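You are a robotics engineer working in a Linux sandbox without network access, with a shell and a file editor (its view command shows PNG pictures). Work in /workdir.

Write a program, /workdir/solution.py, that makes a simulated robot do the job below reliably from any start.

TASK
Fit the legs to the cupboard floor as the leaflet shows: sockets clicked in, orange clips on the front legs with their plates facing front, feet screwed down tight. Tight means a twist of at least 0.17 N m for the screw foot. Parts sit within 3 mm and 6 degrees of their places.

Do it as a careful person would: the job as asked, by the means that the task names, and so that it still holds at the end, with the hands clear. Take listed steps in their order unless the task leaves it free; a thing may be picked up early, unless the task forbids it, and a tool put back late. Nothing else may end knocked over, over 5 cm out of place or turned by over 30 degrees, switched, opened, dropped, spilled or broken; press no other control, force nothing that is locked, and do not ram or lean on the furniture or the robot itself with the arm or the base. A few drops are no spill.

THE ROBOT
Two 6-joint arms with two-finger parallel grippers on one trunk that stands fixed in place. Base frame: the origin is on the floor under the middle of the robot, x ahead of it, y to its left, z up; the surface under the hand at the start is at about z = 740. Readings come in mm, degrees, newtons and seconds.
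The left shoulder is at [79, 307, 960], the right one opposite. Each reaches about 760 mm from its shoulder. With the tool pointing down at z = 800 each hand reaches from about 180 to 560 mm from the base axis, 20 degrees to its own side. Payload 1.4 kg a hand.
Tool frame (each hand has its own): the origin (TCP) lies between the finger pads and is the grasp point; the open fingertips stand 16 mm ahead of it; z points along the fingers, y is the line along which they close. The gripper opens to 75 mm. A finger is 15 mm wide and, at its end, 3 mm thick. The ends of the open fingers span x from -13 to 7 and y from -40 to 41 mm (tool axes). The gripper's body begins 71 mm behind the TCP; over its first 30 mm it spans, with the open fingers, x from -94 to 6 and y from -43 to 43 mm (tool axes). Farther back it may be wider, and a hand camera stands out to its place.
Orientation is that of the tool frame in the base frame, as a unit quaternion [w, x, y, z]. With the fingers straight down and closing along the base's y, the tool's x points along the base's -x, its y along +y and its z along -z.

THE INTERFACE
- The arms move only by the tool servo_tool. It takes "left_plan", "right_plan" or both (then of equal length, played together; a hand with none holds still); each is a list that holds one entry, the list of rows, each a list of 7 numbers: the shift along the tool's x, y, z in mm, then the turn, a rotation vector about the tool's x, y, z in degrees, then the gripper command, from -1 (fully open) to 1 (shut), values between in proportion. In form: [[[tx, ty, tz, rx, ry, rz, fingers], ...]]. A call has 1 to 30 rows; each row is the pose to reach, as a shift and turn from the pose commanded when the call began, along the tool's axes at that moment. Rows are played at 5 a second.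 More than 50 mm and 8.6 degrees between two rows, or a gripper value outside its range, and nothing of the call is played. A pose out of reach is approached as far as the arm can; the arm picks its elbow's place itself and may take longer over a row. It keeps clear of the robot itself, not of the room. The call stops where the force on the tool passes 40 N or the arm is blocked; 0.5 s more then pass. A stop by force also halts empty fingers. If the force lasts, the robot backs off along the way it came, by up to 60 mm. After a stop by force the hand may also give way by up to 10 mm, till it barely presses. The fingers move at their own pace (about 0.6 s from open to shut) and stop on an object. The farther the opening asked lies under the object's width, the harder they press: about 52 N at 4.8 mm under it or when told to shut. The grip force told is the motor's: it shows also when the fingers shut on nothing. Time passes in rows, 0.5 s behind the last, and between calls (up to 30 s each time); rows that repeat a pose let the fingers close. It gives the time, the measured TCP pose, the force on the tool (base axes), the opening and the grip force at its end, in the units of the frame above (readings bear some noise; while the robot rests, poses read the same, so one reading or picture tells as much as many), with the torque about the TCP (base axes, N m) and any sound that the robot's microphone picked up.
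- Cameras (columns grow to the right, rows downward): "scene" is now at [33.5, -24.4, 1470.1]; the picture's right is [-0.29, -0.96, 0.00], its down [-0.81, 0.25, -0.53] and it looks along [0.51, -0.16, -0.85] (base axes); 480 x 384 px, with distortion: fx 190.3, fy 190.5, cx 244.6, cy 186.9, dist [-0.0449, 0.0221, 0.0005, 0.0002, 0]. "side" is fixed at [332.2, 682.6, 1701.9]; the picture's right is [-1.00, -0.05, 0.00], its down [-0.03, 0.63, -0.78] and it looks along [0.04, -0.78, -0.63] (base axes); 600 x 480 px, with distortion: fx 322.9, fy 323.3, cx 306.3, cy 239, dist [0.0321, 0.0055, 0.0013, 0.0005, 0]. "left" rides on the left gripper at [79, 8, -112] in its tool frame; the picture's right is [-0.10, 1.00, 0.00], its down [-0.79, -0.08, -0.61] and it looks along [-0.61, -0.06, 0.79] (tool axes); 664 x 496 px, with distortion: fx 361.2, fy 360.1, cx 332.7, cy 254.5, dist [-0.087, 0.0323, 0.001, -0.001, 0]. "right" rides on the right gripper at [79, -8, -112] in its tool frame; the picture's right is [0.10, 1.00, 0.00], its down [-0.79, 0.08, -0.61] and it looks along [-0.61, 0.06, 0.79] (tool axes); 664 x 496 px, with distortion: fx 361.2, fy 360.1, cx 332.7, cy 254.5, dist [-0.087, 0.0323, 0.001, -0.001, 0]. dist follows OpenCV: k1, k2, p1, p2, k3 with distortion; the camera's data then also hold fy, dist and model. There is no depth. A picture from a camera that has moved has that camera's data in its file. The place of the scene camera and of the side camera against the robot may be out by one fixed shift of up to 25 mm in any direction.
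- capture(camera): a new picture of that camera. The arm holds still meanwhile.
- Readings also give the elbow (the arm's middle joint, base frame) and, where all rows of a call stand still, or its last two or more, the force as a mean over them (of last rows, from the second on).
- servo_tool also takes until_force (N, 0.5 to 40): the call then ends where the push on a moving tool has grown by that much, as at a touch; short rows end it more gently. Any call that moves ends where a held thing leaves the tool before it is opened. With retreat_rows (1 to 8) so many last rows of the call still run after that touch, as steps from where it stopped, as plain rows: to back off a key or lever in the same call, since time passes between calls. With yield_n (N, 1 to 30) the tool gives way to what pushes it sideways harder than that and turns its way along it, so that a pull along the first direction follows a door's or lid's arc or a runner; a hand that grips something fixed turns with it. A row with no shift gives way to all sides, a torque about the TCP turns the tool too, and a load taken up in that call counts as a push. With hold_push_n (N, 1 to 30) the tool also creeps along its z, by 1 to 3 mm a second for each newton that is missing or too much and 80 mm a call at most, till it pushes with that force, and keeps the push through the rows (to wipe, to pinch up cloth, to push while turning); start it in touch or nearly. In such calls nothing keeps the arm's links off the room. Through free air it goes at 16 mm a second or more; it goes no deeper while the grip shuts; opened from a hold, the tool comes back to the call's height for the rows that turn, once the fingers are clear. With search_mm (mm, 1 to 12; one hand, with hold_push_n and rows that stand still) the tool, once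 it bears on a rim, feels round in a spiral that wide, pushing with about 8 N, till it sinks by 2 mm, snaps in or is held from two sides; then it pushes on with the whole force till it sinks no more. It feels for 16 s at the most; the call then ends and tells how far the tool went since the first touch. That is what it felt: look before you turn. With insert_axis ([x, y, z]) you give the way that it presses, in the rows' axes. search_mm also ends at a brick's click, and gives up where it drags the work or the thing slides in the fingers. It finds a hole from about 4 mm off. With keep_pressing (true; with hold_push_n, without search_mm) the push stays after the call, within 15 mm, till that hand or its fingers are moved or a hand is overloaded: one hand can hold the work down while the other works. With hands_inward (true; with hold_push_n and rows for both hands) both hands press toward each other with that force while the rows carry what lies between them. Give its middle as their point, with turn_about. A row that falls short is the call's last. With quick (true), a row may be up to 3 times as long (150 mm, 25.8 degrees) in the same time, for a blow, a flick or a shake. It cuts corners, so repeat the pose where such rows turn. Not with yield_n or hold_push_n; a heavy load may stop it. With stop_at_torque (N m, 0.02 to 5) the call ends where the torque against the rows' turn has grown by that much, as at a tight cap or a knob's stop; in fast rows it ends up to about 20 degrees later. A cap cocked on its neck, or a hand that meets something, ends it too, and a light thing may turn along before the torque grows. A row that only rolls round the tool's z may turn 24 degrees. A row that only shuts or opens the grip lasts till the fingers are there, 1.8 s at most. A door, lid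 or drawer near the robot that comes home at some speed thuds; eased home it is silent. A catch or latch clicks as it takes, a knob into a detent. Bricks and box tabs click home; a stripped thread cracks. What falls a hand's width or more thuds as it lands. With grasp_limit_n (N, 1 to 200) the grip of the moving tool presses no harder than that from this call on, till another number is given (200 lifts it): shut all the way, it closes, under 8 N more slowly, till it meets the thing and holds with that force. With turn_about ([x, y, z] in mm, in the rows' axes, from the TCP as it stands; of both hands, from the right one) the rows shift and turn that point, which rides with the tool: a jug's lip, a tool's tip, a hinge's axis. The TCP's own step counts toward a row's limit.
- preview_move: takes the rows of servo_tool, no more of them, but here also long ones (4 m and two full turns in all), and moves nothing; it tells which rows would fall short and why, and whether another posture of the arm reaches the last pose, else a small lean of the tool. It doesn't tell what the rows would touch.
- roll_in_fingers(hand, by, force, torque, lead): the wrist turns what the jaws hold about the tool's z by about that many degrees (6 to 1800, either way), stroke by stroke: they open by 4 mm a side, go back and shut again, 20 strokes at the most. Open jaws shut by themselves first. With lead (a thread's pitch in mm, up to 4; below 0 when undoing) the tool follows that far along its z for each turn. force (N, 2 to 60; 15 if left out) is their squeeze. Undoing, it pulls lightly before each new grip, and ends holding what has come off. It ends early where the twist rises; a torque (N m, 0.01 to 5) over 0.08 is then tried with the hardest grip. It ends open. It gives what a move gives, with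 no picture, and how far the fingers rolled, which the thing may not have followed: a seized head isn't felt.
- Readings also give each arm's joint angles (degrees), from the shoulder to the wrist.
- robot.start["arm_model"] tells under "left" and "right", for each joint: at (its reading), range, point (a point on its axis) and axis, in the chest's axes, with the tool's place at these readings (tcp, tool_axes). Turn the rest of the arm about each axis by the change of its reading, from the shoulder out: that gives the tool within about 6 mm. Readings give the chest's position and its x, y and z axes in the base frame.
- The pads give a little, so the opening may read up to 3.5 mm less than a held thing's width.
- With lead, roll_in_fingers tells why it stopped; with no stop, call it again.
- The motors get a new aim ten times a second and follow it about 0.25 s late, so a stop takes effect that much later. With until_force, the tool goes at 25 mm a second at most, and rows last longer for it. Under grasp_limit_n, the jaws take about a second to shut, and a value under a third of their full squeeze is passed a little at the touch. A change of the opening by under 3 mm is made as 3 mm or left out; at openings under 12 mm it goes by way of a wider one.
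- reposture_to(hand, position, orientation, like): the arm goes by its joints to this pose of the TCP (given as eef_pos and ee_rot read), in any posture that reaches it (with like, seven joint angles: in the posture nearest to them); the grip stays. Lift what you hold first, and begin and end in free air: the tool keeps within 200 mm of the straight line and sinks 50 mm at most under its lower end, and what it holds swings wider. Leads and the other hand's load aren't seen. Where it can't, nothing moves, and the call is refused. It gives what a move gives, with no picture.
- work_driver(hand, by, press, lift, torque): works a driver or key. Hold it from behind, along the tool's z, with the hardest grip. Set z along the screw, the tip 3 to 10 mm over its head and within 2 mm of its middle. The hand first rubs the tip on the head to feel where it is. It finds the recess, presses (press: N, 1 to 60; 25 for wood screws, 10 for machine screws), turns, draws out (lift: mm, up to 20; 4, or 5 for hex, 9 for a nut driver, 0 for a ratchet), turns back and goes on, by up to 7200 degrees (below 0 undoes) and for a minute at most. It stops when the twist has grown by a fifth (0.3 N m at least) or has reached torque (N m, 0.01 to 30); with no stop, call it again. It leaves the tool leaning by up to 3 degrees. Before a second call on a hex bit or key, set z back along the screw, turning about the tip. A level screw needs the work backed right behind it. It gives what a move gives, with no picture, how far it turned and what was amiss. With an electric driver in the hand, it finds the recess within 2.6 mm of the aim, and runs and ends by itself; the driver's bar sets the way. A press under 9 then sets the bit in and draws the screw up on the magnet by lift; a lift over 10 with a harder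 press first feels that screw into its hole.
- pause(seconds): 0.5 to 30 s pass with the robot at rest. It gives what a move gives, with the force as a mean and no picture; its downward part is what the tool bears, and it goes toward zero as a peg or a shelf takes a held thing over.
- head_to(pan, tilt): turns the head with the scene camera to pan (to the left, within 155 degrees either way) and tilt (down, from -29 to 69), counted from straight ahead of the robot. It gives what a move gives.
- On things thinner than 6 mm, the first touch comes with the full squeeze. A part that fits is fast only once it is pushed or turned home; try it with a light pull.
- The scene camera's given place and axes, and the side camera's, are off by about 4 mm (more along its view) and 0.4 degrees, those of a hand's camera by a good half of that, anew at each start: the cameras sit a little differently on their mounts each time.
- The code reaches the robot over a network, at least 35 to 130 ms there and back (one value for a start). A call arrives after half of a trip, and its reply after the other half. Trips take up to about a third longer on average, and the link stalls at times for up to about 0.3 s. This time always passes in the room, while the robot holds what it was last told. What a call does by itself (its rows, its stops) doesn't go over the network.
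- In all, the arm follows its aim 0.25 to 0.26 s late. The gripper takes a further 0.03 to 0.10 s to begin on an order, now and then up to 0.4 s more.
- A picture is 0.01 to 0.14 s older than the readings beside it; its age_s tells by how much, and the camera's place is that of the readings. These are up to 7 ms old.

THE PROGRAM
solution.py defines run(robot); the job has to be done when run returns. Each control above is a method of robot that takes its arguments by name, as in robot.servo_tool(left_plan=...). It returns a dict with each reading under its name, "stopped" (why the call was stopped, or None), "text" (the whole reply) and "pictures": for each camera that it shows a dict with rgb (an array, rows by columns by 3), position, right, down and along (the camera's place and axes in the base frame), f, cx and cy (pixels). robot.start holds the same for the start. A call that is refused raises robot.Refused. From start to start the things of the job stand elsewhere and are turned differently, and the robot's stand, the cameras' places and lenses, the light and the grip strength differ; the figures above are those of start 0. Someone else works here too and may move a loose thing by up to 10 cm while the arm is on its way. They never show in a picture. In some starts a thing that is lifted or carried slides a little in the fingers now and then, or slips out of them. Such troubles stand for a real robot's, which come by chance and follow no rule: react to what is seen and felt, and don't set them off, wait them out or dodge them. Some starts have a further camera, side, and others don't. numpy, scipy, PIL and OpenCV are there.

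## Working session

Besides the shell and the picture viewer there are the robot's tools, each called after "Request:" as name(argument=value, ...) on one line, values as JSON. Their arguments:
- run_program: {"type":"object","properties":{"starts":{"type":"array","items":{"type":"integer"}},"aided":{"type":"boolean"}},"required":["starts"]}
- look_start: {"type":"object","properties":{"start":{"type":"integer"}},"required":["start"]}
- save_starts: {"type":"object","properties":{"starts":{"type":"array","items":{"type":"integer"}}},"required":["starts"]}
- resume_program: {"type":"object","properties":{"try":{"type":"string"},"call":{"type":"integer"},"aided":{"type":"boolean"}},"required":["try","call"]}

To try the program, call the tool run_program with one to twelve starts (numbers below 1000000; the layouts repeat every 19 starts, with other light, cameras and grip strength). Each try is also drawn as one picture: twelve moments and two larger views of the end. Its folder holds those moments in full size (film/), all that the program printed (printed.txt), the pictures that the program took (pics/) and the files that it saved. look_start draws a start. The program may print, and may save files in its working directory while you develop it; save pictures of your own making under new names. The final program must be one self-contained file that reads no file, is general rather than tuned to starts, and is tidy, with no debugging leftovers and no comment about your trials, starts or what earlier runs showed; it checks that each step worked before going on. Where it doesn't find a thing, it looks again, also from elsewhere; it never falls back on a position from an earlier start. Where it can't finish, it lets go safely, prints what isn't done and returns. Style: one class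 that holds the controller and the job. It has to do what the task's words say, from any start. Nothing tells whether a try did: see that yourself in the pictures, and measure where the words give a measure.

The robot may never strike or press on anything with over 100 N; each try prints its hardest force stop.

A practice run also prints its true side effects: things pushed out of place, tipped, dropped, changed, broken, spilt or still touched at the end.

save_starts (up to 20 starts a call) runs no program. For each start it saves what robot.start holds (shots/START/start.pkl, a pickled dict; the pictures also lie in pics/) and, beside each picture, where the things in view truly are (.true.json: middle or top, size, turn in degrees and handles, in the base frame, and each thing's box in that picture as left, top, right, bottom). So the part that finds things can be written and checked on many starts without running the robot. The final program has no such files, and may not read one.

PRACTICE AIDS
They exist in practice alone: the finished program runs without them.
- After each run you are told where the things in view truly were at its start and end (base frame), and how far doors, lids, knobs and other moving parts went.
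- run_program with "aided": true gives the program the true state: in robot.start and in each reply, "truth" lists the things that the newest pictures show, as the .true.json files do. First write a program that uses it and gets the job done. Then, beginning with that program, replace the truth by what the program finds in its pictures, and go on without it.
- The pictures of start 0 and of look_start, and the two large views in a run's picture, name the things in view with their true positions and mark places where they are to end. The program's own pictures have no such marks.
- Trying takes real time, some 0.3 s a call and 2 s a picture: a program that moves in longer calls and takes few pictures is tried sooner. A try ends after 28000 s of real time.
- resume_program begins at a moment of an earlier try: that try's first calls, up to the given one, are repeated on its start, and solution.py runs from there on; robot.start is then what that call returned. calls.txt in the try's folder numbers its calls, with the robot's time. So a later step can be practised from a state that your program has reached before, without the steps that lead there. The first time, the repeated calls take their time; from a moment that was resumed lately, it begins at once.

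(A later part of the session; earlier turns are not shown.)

```bash
cd /workdir && ls && wc -l src/* && cat dev/final.sh dev/mk.sh && cat src/a_geom.py
```

```text
__pycache__
dev
pics
runs
shots
solution.py
src
start0
tmp
  173 src/a_geom.py
  162 src/b_parts.py
  230 src/c_vision.py
  746 src/d_robot.py
  520 src/e_job.py
 1831 total
#!/bin/bash
# build the plain solution.py from the sources
cd /workdir
python3 - <<'PY'
import glob
texts=[open(f).read().rstrip('\n') for f in sorted(glob.glob('src/[a-z]_*.py'))]
head='"""Fits sockets, legs, plinth clips and screw feet to a cupboard floor with a two-armed robot."""\n\n'
body='\n\n\n'.join(texts[:4])+'\n\n'+texts[4]+'\n\n\ndef run(robot):\n    LegFitter(robot).run()\n'
open('solution.py','w').write(head+body)
PY
python3 -m py_compile solution.py
#!/bin/bash
# build a development solution.py from the sources and an experiment file
cd /workdir
{ echo "import sys; sys.path.insert(0,'/workdir/dev')"; echo "from harness import *"; for f in src/[a-z]_*.py; do cat $f; echo; echo; done; cat dev/instr.py; cat $1; } > solution.py
python3 -m py_compile solution.py
import functools
import itertools
from types import SimpleNamespace as Record

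import cv2
import numpy as np
from scipy.ndimage import map_coordinates, maximum_filter
from scipy.spatial.transform import Rotation

# ---------------------------------------------------------------- poses and arms

SIDE = {"right": 1, "left": -1}
POINT_DOWN = np.diag([-1.0, 1.0, -1.0])
JOINT_LOW = np.array([-148.0, -88, 30, -88, 2, -118])
JOINT_HIGH = np.array([173.0, 118, 175, 88, 178, 118])
JOINT_ZERO = np.array([0.0, 0, 90, 90, 90, 0])
JOINT_GIVE = np.array([0.22, 0.22, 0.22, 4.5, 4.5, 4.5])  # degrees for each N m of load
WRIST_TO_TCP = np.array([-44.0, 0, -166.3])
SHELF_EDGE = (163, 0, 857)  # on the upper front edge of the robot's own shelf, which carries the arms
SHADE_REACH = 215  # nearer to the shelf than this, a part may stand in its shadow
SHELF_LOW, SHELF_HIGH = (-200, -470, 810), (168, 470, 861)  # the box round it that the hands keep out of


def turn(axis, degrees):
    """Rotation matrices about coordinate axis 0, 1 or 2."""
    c, s = np.cos(np.radians(degrees)), np.sin(np.radians(degrees))
    i, j = (axis + 1) % 3, (axis + 2) % 3
    m = np.zeros(c.shape + (3, 3))
    m[..., axis, axis], m[..., i, i], m[..., i, j], m[..., j, i], m[..., j, j] = 1, c, -s, s, c
    return m


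def pose(rotation=np.eye(3), position=(0, 0, 0)):
    m = np.zeros(rotation.shape[:-2] + (4, 4))
    m[..., :3, :3], m[..., :3, 3], m[..., 3, 3] = rotation, position, 1
    return m


def shift(x=0.0, y=0.0, z=0.0):
    return pose(position=(x, y, z))


def upright(x, y, z, yaw=0.0):
    return pose(turn(2, yaw), (x, y, z))


def tool_pose(position, heading, pitch):
    """The tool pointing down, leant by pitch toward its heading; the camera trails behind."""
    return pose(turn(2, heading) @ turn(1, -pitch) @ POINT_DOWN, position)


def inverse(m):
    return pose(m[:3, :3].T, -m[:3, :3].T @ m[:3, 3])


def apply(m, points):
    return np.asarray(points) @ m[:3, :3].T + m[:3, 3]


def apply_each(poses, points):
    return points @ np.swapaxes(poses[..., :3, :3], -1, -2) + poses[..., None, :3, 3]


def from_step(step):
    """Pose from a shift (mm) and a rotation vector (degrees)."""
    return pose(cv2.Rodrigues(np.radians(np.asarray(step[3:], float)))[0], step[:3])


def to_step(m):
    return np.r_[m[:3, 3], Rotation.from_matrix(m[:3, :3]).as_rotvec(degrees=True)]


def yaw_of(m):
    return np.degrees(np.arctan2(m[1, 0], m[0, 0]))


def heading_of(tools):
    return np.degrees(np.arctan2(-tools[..., 0, 1], tools[..., 1, 1]))


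def lean_of(tools):
    return np.degrees(np.arccos(np.clip(-tools[..., 2, 2], -1, 1)))


def wrap(angle, period=360.0):
    return (angle + period / 2) % period - period / 2


def between(a, b, t):
    """The pose a fraction t of the way from a to b."""
    return a @ from_step(t * to_step(inverse(a) @ b))


def beyond(*gaps):
    """Distance to a solid from the gaps to its faces along axes at right angles; negative inside it."""
    return np.sqrt(sum(np.maximum(gap, 0) ** 2 for gap in gaps)) + np.minimum(functools.reduce(np.maximum, gaps), 0)


def to_box(points, low, high):
    return beyond(*(np.abs(points[..., i] - (low[i] + high[i]) / 2) - (high[i] - low[i]) / 2 for i in range(3)))


def to_post(points, x, y, radius, top):
    return beyond(np.sqrt((points[..., 0] - x) ** 2 + (points[..., 1] - y) ** 2) - radius, points[..., 2] - top)


def to_robot(points):
    """Distance from points to the robot's shelf and the arms' bases."""
    return np.min([to_box(points, SHELF_LOW, SHELF_HIGH)] + [to_post(points, 60, y, 68, 1060) for y in (-300, 300)], 0)


def shelf_gap(eyes, sights):
    """How far ahead of the robot's shelf these lines of sight pass."""
    reaches = [(z - eyes[..., 2]) / np.minimum(sights[..., 2], -1e-6) for z in (SHELF_LOW[2], SHELF_HIGH[2])]
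    gaps = [np.where(reach > 0, eyes[..., 0] + reach * sights[..., 0] - SHELF_HIGH[0], np.inf) for reach in reaches]
    return np.where(sights[..., 2] < 0, np.minimum(*gaps), np.inf)


def lifted(tools, rise):
    """Tool poses raised by rise along the fingers' faces; close to the robot's shelf they also come out from it."""
    tools, across = tools.copy(), tools[..., :3, 1]
    tools[..., 0, 3] += np.clip(SHELF_HIGH[0] + 40 - tools[..., 0, 3], 0, rise)
    tools[..., :3, 3] += rise * ([0, 0, 1] - across[..., 2:] * across)
    return tools


def arm_frames(hand, joints):
    """Frames of the six joints, then of the tool."""
    s, angles = SIDE[hand], np.transpose(joints - JOINT_ZERO)
    links = [((60, -300 * s, 960), 2, s), ((20, 0, 0), 1, 1), ((0, 0, 264), 1, 1),
             ((245, 0, 60), 1, 1), ((0, 0, -74), 0, -s), ((0, 0, 0), 2, -s)]
    frames, m = [], np.eye(4)
    for (offset, axis, sign), angle in zip(links, angles):
        m = m @ pose(turn(axis, sign * angle), offset)
        frames.append(m)
    return frames + [m @ pose(POINT_DOWN, WRIST_TO_TCP)]


def arm_joints(hand, tool):
    """Joint angles (..., 6) for tool poses (..., 4, 4); NaN where the arm is too short."""
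    s = SIDE[hand]
    hand_axes = tool[..., :3, :3] @ POINT_DOWN
    wrist = tool[..., :3, 3] - hand_axes @ WRIST_TO_TCP - [60, -300 * s, 960]
    swing = np.arctan2(wrist[..., 1], wrist[..., 0])
    cos, sin = np.cos(swing)[..., None], np.sin(swing)[..., None]
    ahead = cos * hand_axes[..., 0, :] + sin * hand_axes[..., 1, :]
    across = cos * hand_axes[..., 1, :] - sin * hand_axes[..., 0, :]
    lean = np.arctan2(ahead[..., 2], hand_axes[..., 2, 2])
    sway = -np.arcsin(np.clip(across[..., 2], -1, 1))
    roll = np.arctan2(across[..., 0], across[..., 1])
    x = np.hypot(wrist[..., 0], wrist[..., 1]) - 20 + 74 * np.sin(lean)
    y = wrist[..., 2] + 74 * np.cos(lean)
    forearm = np.hypot(245, 60)
    c = (x * x + y * y - 264 ** 2 - forearm ** 2) / (2 * 264 * forearm)
    bend = np.arccos(np.where(np.abs(c) <= 1, c, np.nan))
    shoulder = np.arctan2(x, y) - np.arctan2(forearm * np.sin(bend), 264 + forearm * c)
    elbow = bend - np.arctan2(245, 60)
    angles = [s * swing, shoulder, elbow, lean - shoulder - elbow, -s * sway, -s * roll]
    return np.degrees(np.stack(angles, -1)) + JOINT_ZERO


def gravity_torques(hand, frames):
    """Torque (N m) of the links' weight about each joint."""
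    s, at = SIDE[hand], [f[:3, 3] for f in frames]
    axes = [frames[0][:3, 2], frames[1][:3, 1], frames[2][:3, 1], frames[3][:3, 1],
            -s * frames[4][:3, 0], -s * frames[5][:3, 2]]
    masses = [(1.5, (at[1] + at[2]) / 2), (1.0, (at[2] + at[3]) / 2), (0.45, (at[3] + at[4]) / 2),
              (0.4, at[4]), (0.7, apply(frames[5], [-8, 0, -70]))]
    torques = np.zeros(6)
    for j in range(1, 6):
        arm = sum(mass * (centre - at[j]) for mass, centre in masses[j - 1:])
        torques[j] = 0.00981 * (arm[0] * axes[j][1] - arm[1] * axes[j][0])
    return torques
```

```bash
cd /workdir && cat src/d_robot.py
```

```text
# ---------------------------------------------------------------- the controller

# What is learnt about each arm: joint offsets, base shift and lean, camera mount, joint flex, joint play.
OFFSET, BASE, MOUNT, FLEX, PLAY = slice(0, 6), slice(6, 11), slice(11, 17), slice(17, 21), slice(21, 27)
ARM_STATE = {"left": slice(0, 27), "right": slice(27, 54)}
FLOOR_STATE = slice(54, 57)
ARM_MEAN = np.r_[np.zeros(17), 0.04, 0.03, 0.65, 1.0, np.zeros(6)]
PLAY_SPREAD = 0.12
ARM_SPREAD = np.r_[1, 1, 1, 2.5, 2.5, 2.5, 7, 7, 5, 0.3, 0.4, 3, 2.5, 3, 0.3, 0.3, 0.3,
                   0.02, 0.05, 0.2, 0.3, [PLAY_SPREAD] * 6]
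HEADINGS = np.arange(-180, 180, 7.5)
PITCHES = np.arange(-35, 56, 5.0)
LEANS = np.array([[tool_pose((0, 0, 0), h, p) @ shift(*-PAD) for p in PITCHES] for h in HEADINGS])
FLOOR_VIEWS = [((330, -110, 1000), 25, 5), ((320, -60, 960), 75, 5), ((340, -130, 950), -15, 15),
               ((430, -80, 940), 20, 30)]
SHELF_VIEW = ((185, -130, 930), 0, 0)
BENCH_VIEWS = [((480, -180, 980), -30, 20), ((360, -380, 940), 60, 30), ((440, -380, 980), 90, -10),
               ((240, -300, 980), 30, 0), ((240, -260, 980), -30, 0), ((270, -250, 990), 0, -20)]
SEARCH_SPOTS = [(270, -100), (550, -100), (550, -330), (270, -350)]
GRASP_SPREAD = np.array([2.5, 0.7, 2.5, 0.7, 3, 0.7, 5])  # shifts and turns in the fingers, then the part's own turn
PECKS = box(np.arange(-4, 4.1, 0.4), np.arange(-4, 4.1, 0.4), [0])[:, :2]
BENCH_GRID = np.arange(165, 760, 4.0), np.arange(-500, 520, 4.0)


def catch_chance(misses, slack, blur):
    """How likely a part is to go in when it comes down this far off."""
    return 1 / (1 + np.exp((np.linalg.norm(misses, axis=-1) - slack) / blur))


class Setback(Exception):
    """A step went wrong in a way that calls for a new look and a new plan."""


class LegFitter:
    """Fits sockets, legs, clips and feet to the cupboard floor, guided by the hand cameras."""

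    def __init__(self, robot):
        self.robot = robot
        self.now = dict(robot.start)
        self.mount = {}
        for hand in SIDE:
            picture = robot.start["pictures"][hand]
            axes = Rotation.from_matrix(np.c_[picture["right"], picture["down"], picture["along"]])
            self.mount[hand] = inverse(self.reading(hand)) @ pose(axes.as_matrix(), picture["position"])
        self.state = np.r_[ARM_MEAN, ARM_MEAN, 0, 0, 0]
        self.spread = np.diag(np.r_[ARM_SPREAD, ARM_SPREAD, 15, 15, 4] ** 2)
        self.looked_at = {hand: self.joints(hand) for hand in SIDE}
        self.fingers = {hand: -1.0 for hand in SIDE}
        self.held = {hand: None for hand in SIDE}
        self.parts, self.tried, self.lost_at = [], [], {}
        self.clicks = self.setbacks = 0
        self.floor_known = False
        self.leaflets, self.jig, self.bench = [], None, None

    # ------------------------------------------------------------ where the hands truly are

    def reading(self, hand):
        w, x, y, z = self.now[hand + "_ee_rot"]
        return pose(Rotation.from_quat([x, y, z, w]).as_matrix(), self.now[hand + "_eef_pos"])

    def joints(self, hand):
        joints = arm_joints(hand, self.reading(hand))
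        return np.delete(self.now[hand + "_joint angles"], 2) if np.isnan(joints).any() else joints

    def opening(self, hand):
        return self.now[hand + "_gripper_width"]

    def arm_errors(self, hand, joints, state):
        """What the joints truly stand at beyond their readings, and the true place of the arm's base."""
        own = state[ARM_STATE[hand]]
        flex = np.r_[0, own[FLEX], 0] * gravity_torques(hand, arm_frames(hand, joints))
        play = own[PLAY] * np.exp(-np.abs(joints - self.looked_at[hand]) / 3)
        foot = shift(60, -300 * SIDE[hand], 960)
        return own[OFFSET] + flex + play, foot @ from_step(np.r_[own[BASE], 0]) @ inverse(foot)

    def tool(self, hand, joints=None, state=None):
        joints = self.joints(hand) if joints is None else joints
        errors, base = self.arm_errors(hand, joints, self.state if state is None else state)
        return base @ arm_frames(hand, joints + errors)[-1]

    def joints_for(self, hand, tool):
        """The joint readings at which the tool truly has this pose."""
        joints = arm_joints(hand, tool)
        for _ in range(2):
            errors, base = self.arm_errors(hand, np.nan_to_num(joints, nan=45), self.state)
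            joints = arm_joints(hand, inverse(base) @ tool) - errors
        return joints

    def rough_joints(self, hand, tools):
        """The joints' true angles at many true tool poses, and roughly what they read there."""
        errors, base = self.arm_errors(hand, np.array([0.0, 40, 70, 50, 90, 0]), self.state)
        angles = arm_joints(hand, inverse(base) @ tools)
        return angles, angles - errors

    def room(self, hand, tools):
        """Roughly how many degrees the joints have left at true tool poses."""
        angles, readings = self.rough_joints(hand, tools)
        room = np.minimum(readings - JOINT_LOW, JOINT_HIGH - readings).min(-1)
        return np.nan_to_num(np.minimum(room, angles[..., 2] - JOINT_LOW[2]), nan=-90)

    def robot_gap(self, hand, tools, opening):
        """How near the hand comes to the robot itself: truly, or by the readings, which the controller goes by."""
        read, points = arm_frames(hand, self.rough_joints(hand, tools)[1])[-1], gripper_points(opening)
        return np.fmin(to_robot(apply_each(tools, points)), to_robot(apply_each(read, points))).min(-1)

    def camera_mount(self, hand, state):
        return from_step(state[ARM_STATE[hand]][MOUNT]) @ self.mount[hand]

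    def camera(self, view, state):
        return self.tool(view.hand, view.joints, state) @ self.camera_mount(view.hand, state)

    def floor(self, state=None):
        x, y, yaw = (self.state if state is None else state)[FLOOR_STATE]
        return upright(x, y, FLOOR_TOP, yaw)

    def seat(self, name, corner):
        return self.floor() @ shift(*CORNERS[corner], KINDS[name].seat)

    def pose_of(self, part):
        return part.pose if part.corner is None else self.seat(part.name, part.corner) @ part.pose

    def middle_of(self, part):
        return apply(self.pose_of(part), [0, 0, part.kind.height / 2])

    def ground_height(self, places):
        local = (np.asarray(places)[..., :2] - self.floor()[:2, 3]) @ self.floor()[:2, :2]
        return np.where(np.all(np.abs(local) < FLOOR_HALF, -1), FLOOR_TOP, TABLE)

    def loose(self, name=None):
        return [p for p in self.parts if p.corner is None and name in (None, p.name) and not self.in_hand(p)]

    def in_hand(self, part):
        return any(part is held for held in self.held.values())

    def forget(self, part, near):
        """Strikes a part off as lost and notes where to look for it first."""
        self.parts = [p for p in self.parts if p is not part]
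        self.lost_at[part.name] = np.array(near)

    def fitted(self, name, corner):
        return next((p for p in self.parts if p.name == name and p.corner == corner), None)

    def stack(self, corner):
        return [p for p in self.parts if p.corner == corner]

    def open_corners(self, name):
        return [c for c in range(KINDS[name].count) if not any(p.name == name and p.done for p in self.stack(c))]

    def missing(self, name):
        return KINDS[name].count - sum(part.name == name for part in self.parts)

    # ------------------------------------------------------------ looking

    def photograph(self, hand):
        view = make_view(self.robot.capture(camera=hand)["pictures"][hand])
        view.hand, view.joints, view.opening = hand, self.joints(hand), self.opening(hand)
        view.ground_height = self.ground_height
        self.forget_play(view)
        self.aim(view)
        return view

    def forget_play(self, view):
        """The play in a joint is new once the joint has moved."""
        kept = np.ones(len(self.state))
        kept[ARM_STATE[view.hand]][PLAY] = np.exp(-np.abs(view.joints - self.looked_at[view.hand]) / 3)
        self.state *= kept
        self.spread = self.spread * np.outer(kept, kept) + np.diag((1 - kept ** 2) * PLAY_SPREAD ** 2)
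        self.looked_at[view.hand] = view.joints

    def aim(self, view):
        """Sets a view's camera pose and its mask of the robot itself from what is known now."""
        view.camera = self.camera(view, self.state)
        view.from_world, view.from_tool = inverse(view.camera), inverse(self.camera_mount(view.hand, self.state))
        view.robot = paint(view, shelf_mask(view), gripper_solids(view.opening), view.from_tool, 3)

    def to_camera(self, view, part):
        return view.from_tool @ part.grasp if part is self.held[view.hand] else view.from_world @ self.pose_of(part)

    def mask(self, view, ignore=(), subject=None):
        """The robot and the known parts, but for those to ignore and those that a subject stands out against."""
        mask = view.robot.copy()
        for part in self.parts:
            if any(part is other for other in ignore) or (self.in_hand(part) and part is not self.held[view.hand]):
                continue
            to_camera = self.to_camera(view, part)
            if subject is not None and subject.kind.shape.tone != part.kind.shape.tone:
                if apply(to_camera, [0, 0, part.kind.height])[2] > self.to_camera(view, subject)[2, 3]:
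                    continue
            paint(view, mask, part.kind.solids, to_camera, 4)
        return mask

    def measure(self, view, shape, predict, mask, reaches, start=None):
        """Fits a shape whose camera-frame pose is predict(state); gives the fit and the state that it points to."""
        state = self.state
        for _ in range(3):
            expected = predict(state)
            slopes = np.stack([to_step(inverse(expected) @ predict(state + d)) for d in 1e-3 * np.eye(len(state))], 1)
            slopes /= 1e-3
            mean = slopes @ (self.state - state)
            covariance = slopes @ self.spread @ slopes.T + np.diag([0.01] * 3 + [0.0004] * 3)
            first = None if start is None else to_step(inverse(expected) @ start) - mean
            fit = fit_shape(view, shape, lambda x: expected @ from_step(mean + x), covariance, mask, first, reaches)
            gain = self.spread @ slopes.T @ np.linalg.inv(covariance)
            state, start, reaches = self.state + gain @ fit.x, fit.to_camera, reaches[-2:]
            if fit.support < 0.6 or np.linalg.norm((mean + fit.x)[3:]) < 1:
                break
        fit.surprise = np.sqrt(fit.x @ np.linalg.solve(covariance, fit.x))
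        fit.state, fit.spread = state, self.spread - gain @ (covariance - fit.covariance) @ gain.T
        return fit

    def learn(self, view, fit):
        self.state, self.spread = fit.state, (fit.spread + fit.spread.T) / 2
        from_tool, part = view.from_tool, self.held[view.hand]
        self.aim(view)
        if part is not None:
            part.grasp = inverse(view.from_tool) @ from_tool @ part.grasp

    def see_fingers(self, view):
        """Learns how the camera sits on the gripper from the open fingers."""
        mask, shape = view.robot * 0, make_shape("dark", finger_solids(view.opening))
        mask[290:] = 1
        fit = self.measure(view, shape, lambda state: inverse(self.camera_mount(view.hand, state)), mask,
                           (9, 6, 4, 3, 2.5), slide_shape(view, shape, view.from_tool, mask, 22)[1])
        if fit.support > 0.7:
            self.learn(view, fit)
        return fit.support > 0.7

    def see_shelf(self, view):
        """Ties what is seen to the robot itself by its shelf's edge, in a view from over the shelf."""
        xs, ys = np.arange(-24, 24, 0.5), view.camera[1, 3] + np.arange(-70, 71, 5)
        spots = apply(view.from_world, box(xs, ys, [0]) + SHELF_EDGE).reshape(len(xs), len(ys), 3)
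        grey, orange = (sample(image, project(view, spots)) for image in (view.grey, view.orange))
        change = np.abs(grey[4:] / (grey[:-4] + 1) - 1) + np.abs(orange[4:] - orange[:-4]) > 0.09
        firsts = np.where(change.any(0), change.argmax(0) + 4, -np.inf)
        middle = np.median(firsts)
        if middle < 6 or np.mean(np.abs(firsts - middle) < 6) < 0.6:
            return

        def edge_x(state):
            camera = self.camera(view, state)
            sight = camera[:3, :3] @ spots[min(int(middle), len(xs) - 1), len(ys) // 2]
            return camera[0, 3] + sight[0] * (SHELF_EDGE[2] - camera[2, 3]) / sight[2]

        found = edge_x(self.state)
        slopes = np.array([edge_x(self.state + d) - found for d in 1e-3 * np.eye(len(self.state))]) / 1e-3
        gain = self.spread @ slopes / (slopes @ self.spread @ slopes + 1.5 ** 2)
        self.learn(view, Record(state=self.state + gain * (SHELF_EDGE[0] - found),
                                spread=self.spread - np.outer(gain, slopes @ self.spread)))

    def floor_shape(self, holes):
        """The floor, with or without its free holes, and the black parts fitted so far, which are also returned."""
        shape, shown = make_shape("dark", [], [], [rectangle(*FLOOR_HALF, 0)]), []
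        for corner, (x, y) in enumerate(CORNERS):
            socket, leg = self.fitted("socket", corner), self.fitted("leg", corner)
            if socket is None and holes:
                shape.ground += [circle(3.9, 0, 12)[::-1] + peg + [x, y, 0] for peg in PEGS]
            for part in (p for p in (socket, leg) if p is not None and p.done):
                placed = shift(x, y, part.kind.seat) @ part.pose
                shape.solids += [apply(placed, solid) for solid in part.kind.shape.solids]
                shape.marks += [apply(placed, mark) for mark in part.kind.shape.marks if leg is None]
                shown.append(part)
        return shape, shown

    def fit_floor(self, view, start=None):
        """Fits the floor where it is expected or, first by its rim alone, from a rough camera-frame pose."""
        def predict(state):
            return inverse(self.camera(view, state)) @ self.floor(state)

        shape, shown = self.floor_shape(holes=True)
        mask = self.mask(view, shown)
        if start is not None:
            rim = self.floor_shape(holes=False)[0]
            start = self.measure(view, rim, predict, mask, (30, 22, 16, 11, 7, 5, 3), start).to_camera
        return self.measure(view, shape, predict, mask, (7, 5, 3, 2.5), start)

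    def loosen_floor(self, mm, degrees):
        self.spread[FLOOR_STATE, FLOOR_STATE] += np.diag([mm, mm, degrees]) ** 2

    def see_floor(self, view):
        """Corrects the arm and the floor from a view. True if the floor was seen about where it is held to be."""
        fit = self.fit_floor(view)
        if fit.count >= 60 and (fit.support < 0.7 or fit.surprise > 4.5):
            before, play = self.spread.copy(), np.arange(len(self.state))[ARM_STATE[view.hand]][PLAY]
            self.loosen_floor(3, 1.2)
            self.spread[play, play] += 0.6 ** 2
            shape, shown = self.floor_shape(holes=False)
< truncated lines 287-469 >
...Points over the hand and what it holds, in the tool's frame."""
        points, part = gripper_points(self.widest(hand)), self.held[hand]
        if part is not None:
            rings = [circle(radius, z, 10) for radius, top in KINDS[part.name].tiers for z in (0, top / 2, top)]
            points = np.r_[points, apply(part.grasp, np.concatenate(rings))]
        return points

    def load_gap(self, hand, tools):
        """How near the hand or what it holds comes to the robot itself at true tool poses."""
        placed = apply_each(tools, self.load_points(hand))
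        return np.minimum(to_robot(placed).min(-1), self.robot_gap(hand, tools, self.widest(hand)))

    def raised(self, hand, tool, height):
        """Joints for the tool lifted to a height, shifted or leant as far as the arm needs for that."""
        outward = tool[:2, 3] - [60, -300 * SIDE[hand]]
        outward /= np.linalg.norm(outward)
        options, changes = [], itertools.product(range(-80, 200, 20), range(0, 41, 5))
        for back, lean in sorted(changes, key=lambda change: abs(change[0]) + 4 * change[1]):
            leant = from_step([0, 0, 0, outward[1] * lean, -outward[0] * lean, 0])[:3, :3] @ tool[:3, :3]
            options.append(pose(leant, np.r_[tool[:2, 3] - back * outward, max(height, tool[2, 3])]))
        for option in np.array(options)[self.room(hand, np.array(options)) > 3]:
            if self.load_gap(hand, option) > 10:
                return self.joints_for(hand, option)
        return None

    def ascent(self, hand, tool, height):
        """Joints on the way from a pose up to a height: first out from under the robot's shelf, then up."""
        if tool[2, 3] >= height:
            return []
        upward = np.array([shift(z=z) @ tool for z in np.linspace(0, height - tool[2, 3], 8)])
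        out = next((x for x in range(0, 120, 8) if self.load_gap(hand, shift(x) @ upward).min() > 8), 0)
        tool = shift(out) @ tool
        return [self.joints_for(hand, tool)][:out] + [self.raised(hand, tool, height)]

    def route(self, hand, goal):
        """Joint readings along a clear way to the goal, or None."""
        start, first, last = self.tool(hand), self.joints(hand), self.joints_for(hand, goal)
        if np.isnan(last).any():
            return None
        points, best = self.load_points(hand), (6, None)

        def gaps_at(tools):
            return np.minimum(self.clearance(apply_each(tools, points)), self.load_gap(hand, tools))

        tips = apply_each(np.array([start, goal]), points)
        ends, moves = gaps_at(np.array([start, goal])), tips[1] - tips[0]
        cruise = TABLE + 110 + max(start[2, 3] - tips[0, :, 2].min(), goal[2, 3] - tips[1, :, 2].min())
        heights = list(np.arange(cruise, cruise + 130, 25)) + [cruise - 25, cruise - 50, 0]
        if np.linalg.norm(moves, axis=1).max() < 80 or np.linalg.norm(moves[:, :2], axis=1).max() < 30:
            heights.insert(0, 0)
        for tuck, height in itertools.product((0, 130), heights):
            via = [self.raised(hand, shift(-tuck) @ self.tool(hand, (first + last) / 2), height)] if tuck else []
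            stops = [first, *self.ascent(hand, start, height), *via, *self.ascent(hand, goal, height)[::-1], last]
            if any(stop is None or np.isnan(stop).any() for stop in stops):
                continue
            way = self.way_through(hand, stops)
            tools = np.array([self.tool(hand, joints) for joints in way])
            placed, gaps = apply_each(tools, points), gaps_at(tools)
            moved = [np.linalg.norm(placed - placed[i], axis=-1).min(-1) for i in (0, -1)]
            gap = gaps[gaps < np.minimum(ends[0] + 0.15 * moved[0], ends[1] + 0.15 * moved[1]) - 3].min(initial=30)
            if gap >= 25:
                return way
            best = max(best, (gap, way), key=lambda option: option[0])
        return best[1]

    @staticmethod
    def way_through(hand, stops):
        way = stops[:1]
        for a, b in zip(stops, stops[1:]):
            length = np.linalg.norm((arm_frames(hand, a)[-1] - arm_frames(hand, b)[-1])[:3, 3])
            way += list(np.linspace(a, b, int(max(length / 12, np.abs(b - a).max() / 3)) + 2)[1:])
        return way

    # ------------------------------------------------------------ moving

    def servo(self, hand, steps, **options):
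        rows = [[float(v) for v in step] + [self.fingers[hand]] for step in steps]
        try:
            reply = self.robot.servo_tool(**{hand + "_plan": [rows]}, **options)
        except self.robot.Refused as refusal:
            raise Setback(f"a move was refused ({refusal})") from refusal
        self.now.update(reply)
        self.clicks += any(word in str(reply.get("heard")) for word in ("snap", "click"))
        part = self.held[hand]
        if part is not None and self.opening(hand) < part.kind.width - 6:
            self.held[hand] = None
            self.forget(part, self.tool(hand)[:2, 3])
            raise Setback(f"a {part.name} slipped out of the fingers")
        return reply

    def follow(self, hand, way, stride=32.0, **options):
        """Plays a fine list of joint readings in rows of at most stride mm. False if it was stopped."""
        poses, rows = [self.reading(hand)] + [arm_frames(hand, joints)[-1] for joints in way], []
        last = poses[0]
        for here, following in zip(poses[1:], poses[2:] + [None]):
            step = None if following is None else to_step(inverse(last) @ following)
            if step is None or np.linalg.norm(step[:3]) > stride or np.linalg.norm(step[3:]) > 8:
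                pieces = int(np.max(np.linalg.norm(to_step(inverse(last) @ here).reshape(2, 3), axis=1) / [45, 8])) + 1
                rows += [between(last, here, (i + 1) / pieces) for i in range(pieces)]
                last = here
        origin = poses[0]
        while rows:
            count = 1
            while count < min(len(rows), 30) and np.linalg.norm(to_step(inverse(origin) @ rows[count])[3:]) < 60:
                count += 1
            if self.servo(hand, [to_step(inverse(origin) @ row) for row in rows[:count]], **options)["stopped"]:
                return False
            origin, rows = rows[count - 1], rows[count:]
        return True

    def travel(self, hand, goal):
        """Goes to a true tool pose clear of everything known, the other arm out of the way."""
        for _ in range(2):
            way = self.route(hand, goal)
            if way is None:
                return False
            self.follow(hand, way)
            miss = to_step(inverse(goal) @ self.tool(hand))
            if np.linalg.norm(miss[:3]) < 8 and np.linalg.norm(miss[3:]) < 4:
                return True
        return False

    def line(self, hand, goal, stride=12.0, **options):
        """Goes straight to a nearby true tool pose."""
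        start = self.tool(hand)
        size = np.linalg.norm(to_step(inverse(start) @ goal).reshape(2, 3), axis=1)
        count = int(max(size[0] / stride, size[1] / 6)) + 1
        way = [self.joints_for(hand, between(start, goal, (i + 1) / count)) for i in range(count)]
        way = [joints for joints in way if not np.isnan(joints).any()]
        return self.follow(hand, way, stride, **options) and len(way) == count

    def settle(self, hand, goal, point=PAD, mm=0.7, degrees=0.7, tries=6, **options):
        """Goes to a nearby pose and corrects for the joints' friction, judged at a tool point."""
        for _ in range(tries):
            if not self.line(hand, goal, **options):
                return False
            here = self.tool(hand)
            miss = (apply(goal, point) - apply(here, point)) * [1, 1, 0.5]
            if np.linalg.norm(miss) < mm and np.linalg.norm(to_step(inverse(goal) @ here)[3:]) < degrees:
                return True
        return np.linalg.norm(miss) < 3 * mm

    def push(self, hand, goal, force):
        """Goes toward a nearby pose till it meets that force, and ends without leaning on what it has met."""
        if self.line(hand, goal, 3, until_force=force):
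            short = to_step(inverse(goal) @ self.tool(hand))
            self.servo(hand, [short / 2, short])

    def press(self, hand, force):
        """Presses the held part plumb down for a moment; with the soft wrist, a straight push also acts sideways."""
        joints, origin = self.joints(hand), inverse(self.reading(hand))
        heights = [(arm_frames(hand, joints + d)[-1] @ self.held[hand].grasp)[2, 3] for d in 0.01 * np.eye(7, 6, -1)]
        bend = -force * JOINT_GIVE * np.subtract(heights[1:], heights[0]) / np.radians(0.01) / 1000
        shares = 0.2, 0.4, 0.6, 0.8, 0.9, 1, 1, 0.7, 0.35, 0
        self.servo(hand, [to_step(origin @ arm_frames(hand, joints + share * bend)[-1]) for share in shares])

    def set_fingers(self, hand, opening, **options):
        self.fingers[hand] = float(np.clip(1 - opening / 37.5, -1, 1))
        return self.servo(hand, [np.zeros(6)], **options)

    def park(self, hand):
        goal = tool_pose((270, -400 * SIDE[hand], 970), -25 * SIDE[hand], 0)
        return np.linalg.norm((goal - self.tool(hand))[:3, 3]) < 20 or self.travel(hand, goal)

    def take_turn(self, hand):
        """Sends the other arm out of this one's way."""
        return self.park("left" if hand == "right" else "right")

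    # ------------------------------------------------------------ the survey

    def look_from(self, hand, position, heading, pitch):
        """A view from a pose given as for the right hand; the left takes its mirror image."""
        x, y, z = position
        goal = tool_pose((x, y * SIDE[hand], z), heading * SIDE[hand], pitch)
        joints = self.raised(hand, goal, z)
        if joints is not None:
            self.travel(hand, self.tool(hand, joints))
        return self.photograph(hand)

    def look_at(self, hand, point, distance, heading=None):
        """A view of a point from about that far, along about that heading if one is given; None if out of reach."""
        aim = apply(self.camera_mount(hand, self.state), np.array([0, -0.25, 0.97]) * distance)
        tools = shift(*point) @ LEANS @ shift(*PAD) @ shift(*-aim)
        costs = self.awkwardness(hand, tools, 75, 0, [], wanted=40) + (PITCHES / 15) ** 2
        costs += self.blindness(hand, tools, (max(point[0] - distance / 4, SHELF_EDGE[0]), point[1], TABLE))
        if heading is not None:
            costs += (wrap(HEADINGS - heading)[:, None] / 25) ** 2
        best = np.unravel_index(costs.argmin(), costs.shape)
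        if np.isinf(costs[best]) or not self.take_turn(hand) or not self.travel(hand, tools[best]):
            return None
        return self.photograph(hand)

    def survey(self):
        """Learns the arms' errors on the floor's holes and finds the parts."""
        views = []
        for hand in SIDE:
            self.park(hand)
        for hand in SIDE:
            self.take_turn(hand)
            fingers_seen = learnt = False
            for outlook in FLOOR_VIEWS + [SHELF_VIEW] + BENCH_VIEWS:
                view = self.look_from(hand, *outlook)
                fingers_seen = fingers_seen or self.see_fingers(view)
                if learnt:
                    self.see_floor(view)
                else:
                    learnt = self.floor_known and self.search_floor(view, False) or self.search_floor(view, True)
                if outlook is SHELF_VIEW:
                    self.see_shelf(view)
                views.append(view)
        if not self.floor_known:
            return False
        for view in views:
            self.aim(view)
        for name in ("leg", "socket", "clip", "foot"):
            self.find_parts(views, name, self.guesses(views, [KINDS[name]], *BENCH_GRID))
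        self.find_leaflet(views)
        self.find_jig(views)
        borne = np.array([*apply(self.floor(), rectangle(*FLOOR_HALF, 0)), *(p.pose[:3, 3] for p in self.parts)])
        self.bench = cv2.convexHull(borne[:, :2].astype(np.float32))  # the table surely reaches this far
        for name in KINDS:
            if self.missing(name):
                self.search(name)
        return True

    def find_strays(self, views, name, xs, ys):
        """Looks for missing parts however they may have come to rest, also on their corners."""
        kind = KINDS[name]
        guesses = [(kind, self.seat(name, corner) @ shift(z=z)) for corner in self.open_corners(name)
                   for z in (THREAD_START * (name == "foot"), kind.travel) if self.fitted(name, corner) is None]
        if kind.shape.tone == "dark" and xs[0] < SHADE_REACH:  # no dark part stands out in the shelf's shadow
            spots = box([SHELF_HIGH[0] + 17], ys[::4], [TABLE])
            guesses += [(kind, shift(*spot)) for spot in spots if self.clearance(spot[None] + [0, 0, 30]) > 10]
        for kinds in [kind], [k for k in DROPPED if k.name == name]:
            guesses += self.guesses(views, kinds, xs, ys)
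        return self.find_parts(views, name, guesses)

    def search(self, name):
        """Looks for the missing parts of a name: round the place where one was lost, then all over the bench."""
        near, views = self.lost_at.pop(name, None), []

        def look(hand, x, y, distance, heading):
            view = self.look_at(hand, (x, y, TABLE), distance, heading)
            if view is not None:
                self.see_floor(view)
                views.append(view)

        def find(hand, xs, ys):
            fallen = [part for part in self.find_strays(views, name, xs, ys) if part.kind is not KINDS[name]]
            for part in fallen:
                look(hand, *self.middle_of(part)[:2], 230, None)
            if fallen:
                self.parts = [p for p in self.parts if not any(p is part for part in fallen)]
                self.find_strays(views, name, xs, ys)

        if near is not None:
            hand, span = "left" if near[1] > 0 else "right", np.arange(-170, 171, 4.0)
            self.set_fingers(hand, 75)
            for heading in (-45, 45, 0):
                look(hand, *near, 380, heading)
            find(hand, near[0] + span, near[1] + span)
        for hand in SIDE:
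            if self.missing(name):
                self.set_fingers(hand, 75)
                for (x, y), heading in itertools.product(SEARCH_SPOTS, (-30, 60)):
                    look(hand, x, y * SIDE[hand], 340, (heading - 20 * (self.setbacks % 4)) * SIDE[hand])
                find(hand, *BENCH_GRID)

    def find_floor(self, view):
        """True if a view shows the floor where it is expected; else the floor is looked for anew from farther off."""
        if self.see_floor(view):
            return True
        middle = self.floor()[:3, 3]
        for heading in (0, 45, -45):
            view = self.look_at(view.hand, middle, 420, heading) or view
            if self.see_floor(view) or self.search_floor(view, True):
                return False
        raise Setback("the cupboard floor can't be made out")
```

```bash
cd /workdir && sed -n 280,475p src/d_robot.py
```

```text
        """Corrects the arm and the floor from a view. True if the floor was seen about where it is held to be."""
        fit = self.fit_floor(view)
        if fit.count >= 60 and (fit.support < 0.7 or fit.surprise > 4.5):
            before, play = self.spread.copy(), np.arange(len(self.state))[ARM_STATE[view.hand]][PLAY]
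            self.loosen_floor(3, 1.2)
            self.spread[play, play] += 0.6 ** 2
            shape, shown = self.floor_shape(holes=False)
            expected = view.from_world @ self.floor()
            starts = expected, slide_shape(view, shape, expected, self.mask(view, shown), 44)[1]
            wide = max((self.fit_floor(view, start) for start in starts), key=lambda f: f.support)
            fit = wide if wide.support > max(fit.support - 0.03, 0.7) else fit
            self.spread = before
        if fit.support < 0.6 or fit.count < 60:
            return False
        self.learn(view, fit)
        return True

    def search_floor(self, view, moved):
        """Looks for the floor all over a view. Unless the floor may have moved, a mismatch is the arm's."""
        before = self.state.copy(), self.spread.copy()
        if self.floor_known:
            x, y, yaw = self.state[FLOOR_STATE]
            span = np.arange(-130, 131, 10.0)
            grid = x + span, y + span, yaw + np.arange(-40, 41, 5.0)
        else:
            grid = np.arange(260, 600, 12.0), np.arange(-260, 260, 12.0), np.arange(-180, 0, 6.0)
        fits = []
        places = sheet_candidates([view], rectangle(*FLOOR_HALF, 0), shift(z=FLOOR_TOP), *grid, 5)
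        for (x, y, yaw), half_turn in itertools.product(places, [0] if self.floor_known else [0, 180]):
            if moved:
                self.state[FLOOR_STATE] = x, y, yaw + half_turn
                self.loosen_floor(15, 4)
            fit = self.fit_floor(view, view.from_world @ upright(x, y, FLOOR_TOP, yaw + half_turn))
            fit.merit = fit.support * min(fit.count / 250, 1) + self.front_evidence(view, fit.to_camera)
            fits.append(fit)
            self.state, self.spread = before[0].copy(), before[1].copy()
        best = max(fits, key=lambda f: f.merit, default=None)
        if best is None or best.support < 0.8 or best.count < (120 if self.floor_known else 250) or best.surprise > 6:
            return False
        self.learn(view, best)
        self.floor_known = True
        return True

    @staticmethod
    def front_evidence(view, to_camera):
        """How much darker the floor is where the word FRONT should be than at the opposite edge."""
        ink = []
        for side in (-1, 1):
            spots = box(np.arange(-40, 41, 2), side * np.arange(68, 112, 2), [0])
            pixels = project(view, apply(to_camera, spots))
            grey = sample(view.grey, pixels[usable(view, view.robot, pixels)])
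            if len(grey) < 0.6 * len(spots):
                ink.append(0.07)
            else:
                ink.append(min(np.mean(grey < 0.7 * np.percentile(grey, 80)), 0.14))
        return ink[0] - ink[1]

    def locate(self, view, kind, guess, mask, reach, any_way):
        """Fits a part that rests near the guessed pose, turned any way or about as guessed."""
        middle, eye = apply(guess, [0, 0, kind.height / 2]), view.camera[:3, 3]
        shape = kind.rough
        if shape.tone == "dark" and middle[0] < SHADE_REACH:  # its lit top may be brighter than the shadow
            shape = make_shape("either", shape.solids, shape.marks)

        def placed(step):
            return shift(*middle) @ from_step(step) @ shift(*-middle) @ guess

        slid = [(*slide_shape(view, shape, view.from_world @ placed([0, 0, 0, 0, 0, yaw]), mask, reach), yaw)
                for yaw in np.arange(0, kind.period * any_way or 1, 15.0)]
        give = 5 if kind.tilt % 180 else 0.3
        spread, fits = np.diag([8, 8, 1 + give / 3, give, give, 15 if kind.period else 0.01]) ** 2, []
        for _, to_camera, yaw in sorted(slid, key=lambda s: -s[0])[:3]:
            sight = apply(view.camera @ to_camera, [0, 0, kind.height / 2]) - eye
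            spot = eye + sight * (middle[2] - eye[2]) / sight[2]
            base = shift(*-spot) @ placed(np.r_[spot - middle, 0, 0, yaw])
            fits.append(fit_shape(view, shape, lambda s: view.from_world @ shift(*spot) @ from_step(s) @ base,
                                  spread, mask))
        fit = max(fits, key=lambda f: f.support)
        fit.pose, corners = view.camera @ fit.to_camera, np.concatenate(kind.solids)
        sunk = apply(guess, corners)[:, 2].min() - apply(fit.pose, corners)[:, 2].min()
        fit.pose = shift(*(middle - eye) * sunk / (middle - eye)[2]) @ fit.pose
        fit.moved = (apply(fit.pose, [0, 0, kind.height / 2]) - middle) * [1, 1, 0]
        fit.peg_hidden = kind is KINDS["leg"] and np.linalg.norm((eye - middle)[:2]) < 0.36 * (eye[2] - guess[2, 3])
        if not kind.tilt % 180:
            fit.pose = placed(np.r_[fit.moved, 0, 0, wrap(yaw_of(fit.pose) - yaw_of(guess))])
        return fit

    def guesses(self, views, kinds, xs, ys):
        """Poses on the table or the floor at which parts of these like kinds may rest, away from the known parts."""
        taken, spots = [self.middle_of(p) for p in self.parts if not self.in_hand(p)], []
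        for spot in part_candidates(views, kinds[0], xs, ys):
            if all(np.linalg.norm((other - spot)[:2]) > 22 for other in taken + spots):
                spots.append(spot)
        guesses = []
        for (x, y, z), kind in itertools.product(spots[:self.missing(kinds[0].name) + 6], kinds):
            propped = 0 < kind.tilt < 45  # it only stays like that against the floor's edge
            if not propped or np.ptp(self.ground_height(circle(35, 0) + [x, y, 0])):
                guesses.append((kind, shift(x, y, TABLE if propped else z) @ resting(kind, kind.tilt, kind.spin)))
        return guesses

    def weigh(self, views, kind, guess):
        """How well the nearest views bear out a guess, and the part that they show."""
        corners = apply(guess, np.concatenate(kind.rough.solids))
        sights = [view for view in views
                  if usable(view, view.robot, project(view, apply(view.from_world, corners))).mean() > 0.85]
        sights.sort(key=lambda view: np.linalg.norm(view.camera[:3, 3] - guess[:3, 3]))
        sights = [(view, self.mask(view) if kind.tilt else view.robot) for view in sights[:3]]
        if kind.tilt and sights:  # a fallen part has to look the same way in all views
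            fits = [self.locate(view, kind, guess, mask, 2 + kind.height // 2, True) for view, mask in sights]
            guess = max(fits, key=lambda f: f.support * min(f.count, 50)).pose
        fits = [self.locate(view, kind, guess, mask, 8, not kind.tilt) for view, mask in sights]
        agreeing = [f for f in fits if f.count >= 20 and np.linalg.norm(f.moved) < 15]
        if not agreeing:
            return 0.0, None
        best = max(agreeing, key=lambda f: f.support - 0.15 * f.peg_hidden)
        supports = [best.support] + [f.support for f in agreeing] + [0.4] * (len(fits) - len(agreeing))
        part = Record(name=kind.name, kind=kind, pose=best.pose, corner=None, done=False)
        return np.mean(supports) - 0.05 * (kind is not KINDS[kind.name]), part

    def find_parts(self, views, name, guesses):
        """Adds the missing parts of a name from those guesses that the views bear out best."""
        added = []
        for support, part in sorted((self.weigh(views, *guess) for guess in guesses), key=lambda found: -found[0]):
            if support > 0.62 and self.missing(name):
                others = [self.middle_of(p) for p in self.parts if p.name == name]
                if all(np.linalg.norm((other - self.middle_of(part))[:2]) > 42 for other in others):
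                    self.parts.append(part)
                    added.append(part)
        return added

    def find_leaflet(self, views):
        x, y, _ = self.state[FLOOR_STATE]
        ring = rectangle(148, LEAFLET_HALF, 0) + [148, 0, 0]
        frame = pose(turn(1, LEAFLET_LEAN - 90), (0, 0, TABLE))
        found = sheet_candidates(views, ring, frame, x + np.arange(130, 400, 10.0), y + np.arange(-200, 201, 14.0),
                                 np.arange(-20, 21, 4.0), 4)
        places = np.array([p.pose[:3, 3] for p in self.parts]).reshape(-1, 3)
        for x, y, yaw in found:
            behind, across, _ = apply(inverse(upright(x, y, TABLE, yaw)), places).T
            if not np.any((behind > 0) & (np.abs(across) < LEAFLET_HALF)):
                self.leaflets.append(upright(x, y, TABLE, yaw))
                return

    def find_jig(self, views):
        """Notes the neighbouring jig, known by its green rim and tab, and its leaflet as things to keep off."""
        spots = []
        for view in views:
            sight = rays(view, view.green[usable(view, view.robot, view.green)]) @ view.camera[:3, :3].T
            sight = sight[sight[:, 2] < -0.3]
            spots.append((view.camera[:3, 3] + sight * (TABLE + 8 - view.camera[2, 3]) / sight[:, 2:])[:, :2])
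        spots = np.concatenate(spots)
        spots = spots[np.all((spots > [200, 150]) & (spots < [700, 600]), 1)]
        if len(spots) > 100:
            tip = np.percentile(spots[:, 1], 2)
            jig = shift(np.median(spots[spots[:, 1] < tip + 8, 0]), tip, TABLE)
            places = apply(inverse(jig), np.array([p.pose[:3, 3] for p in self.parts]).reshape(-1, 3))
            if np.all(to_box(places, *JIG_BOXES[0]) > 0):
                self.jig = jig
                self.leaflets.append(jig @ shift(*JIG_LEAFLET))

    # ------------------------------------------------------------ keeping clear

    def clearance(self, points, ignore=(), ground=True):
        """Distance from sets of world points (..., n, 3) to the nearest known obstacle, up to 60 mm."""
        gaps = np.minimum(to_robot(points), 60)
        for leaflet in self.leaflets:
            local = apply(inverse(leaflet @ pose(turn(1, LEAFLET_LEAN))), points)
            gaps = np.minimum(gaps, to_box(local, (0, -LEAFLET_HALF, 0), (150, LEAFLET_HALF, 300)) - 6)
        low = points[..., 2] < FLOOR_TOP + 180
        points, near = points[low], [gaps[low]]
        if ground:
            near.append(points[:, 2] - TABLE)
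            near.append(to_box(apply(inverse(self.floor()), points), -np.r_[FLOOR_HALF, 30], np.r_[FLOOR_HALF, 0]))
        if self.jig is not None:
            near += [to_box(points - self.jig[:3, 3], *bounds) for bounds in JIG_BOXES]
        bounds = points.min(0, initial=np.inf) - 96, points.max(0, initial=-np.inf) + 96
        for part in self.parts:
            x, y, z = middle = self.middle_of(part)
            around = np.all((bounds[0] < middle) & (middle < bounds[1]))
            if around and not self.in_hand(part) and not any(part is other for other in ignore):
                bottom = z - part.kind.height / 2
                near += [to_post(points, x, y, radius, bottom + top) for radius, top in part.kind.tiers]
        gaps[low] = np.min(near, 0)
        return gaps.min(-1)

    def widest(self, hand):
        return max(self.opening(hand), 37.5 * (1 - self.fingers[hand]))

    def load_points(self, hand):
        """Points over the hand and what it holds, in the tool's frame."""
        points, part = gripper_points(self.widest(hand)), self.held[hand]
        if part is not None:
            rings = [circle(radius, z, 10) for radius, top in KINDS[part.name].tiers for z in (0, top / 2, top)]
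            points = np.r_[points, apply(part.grasp, np.concatenate(rings))]
        return points
```

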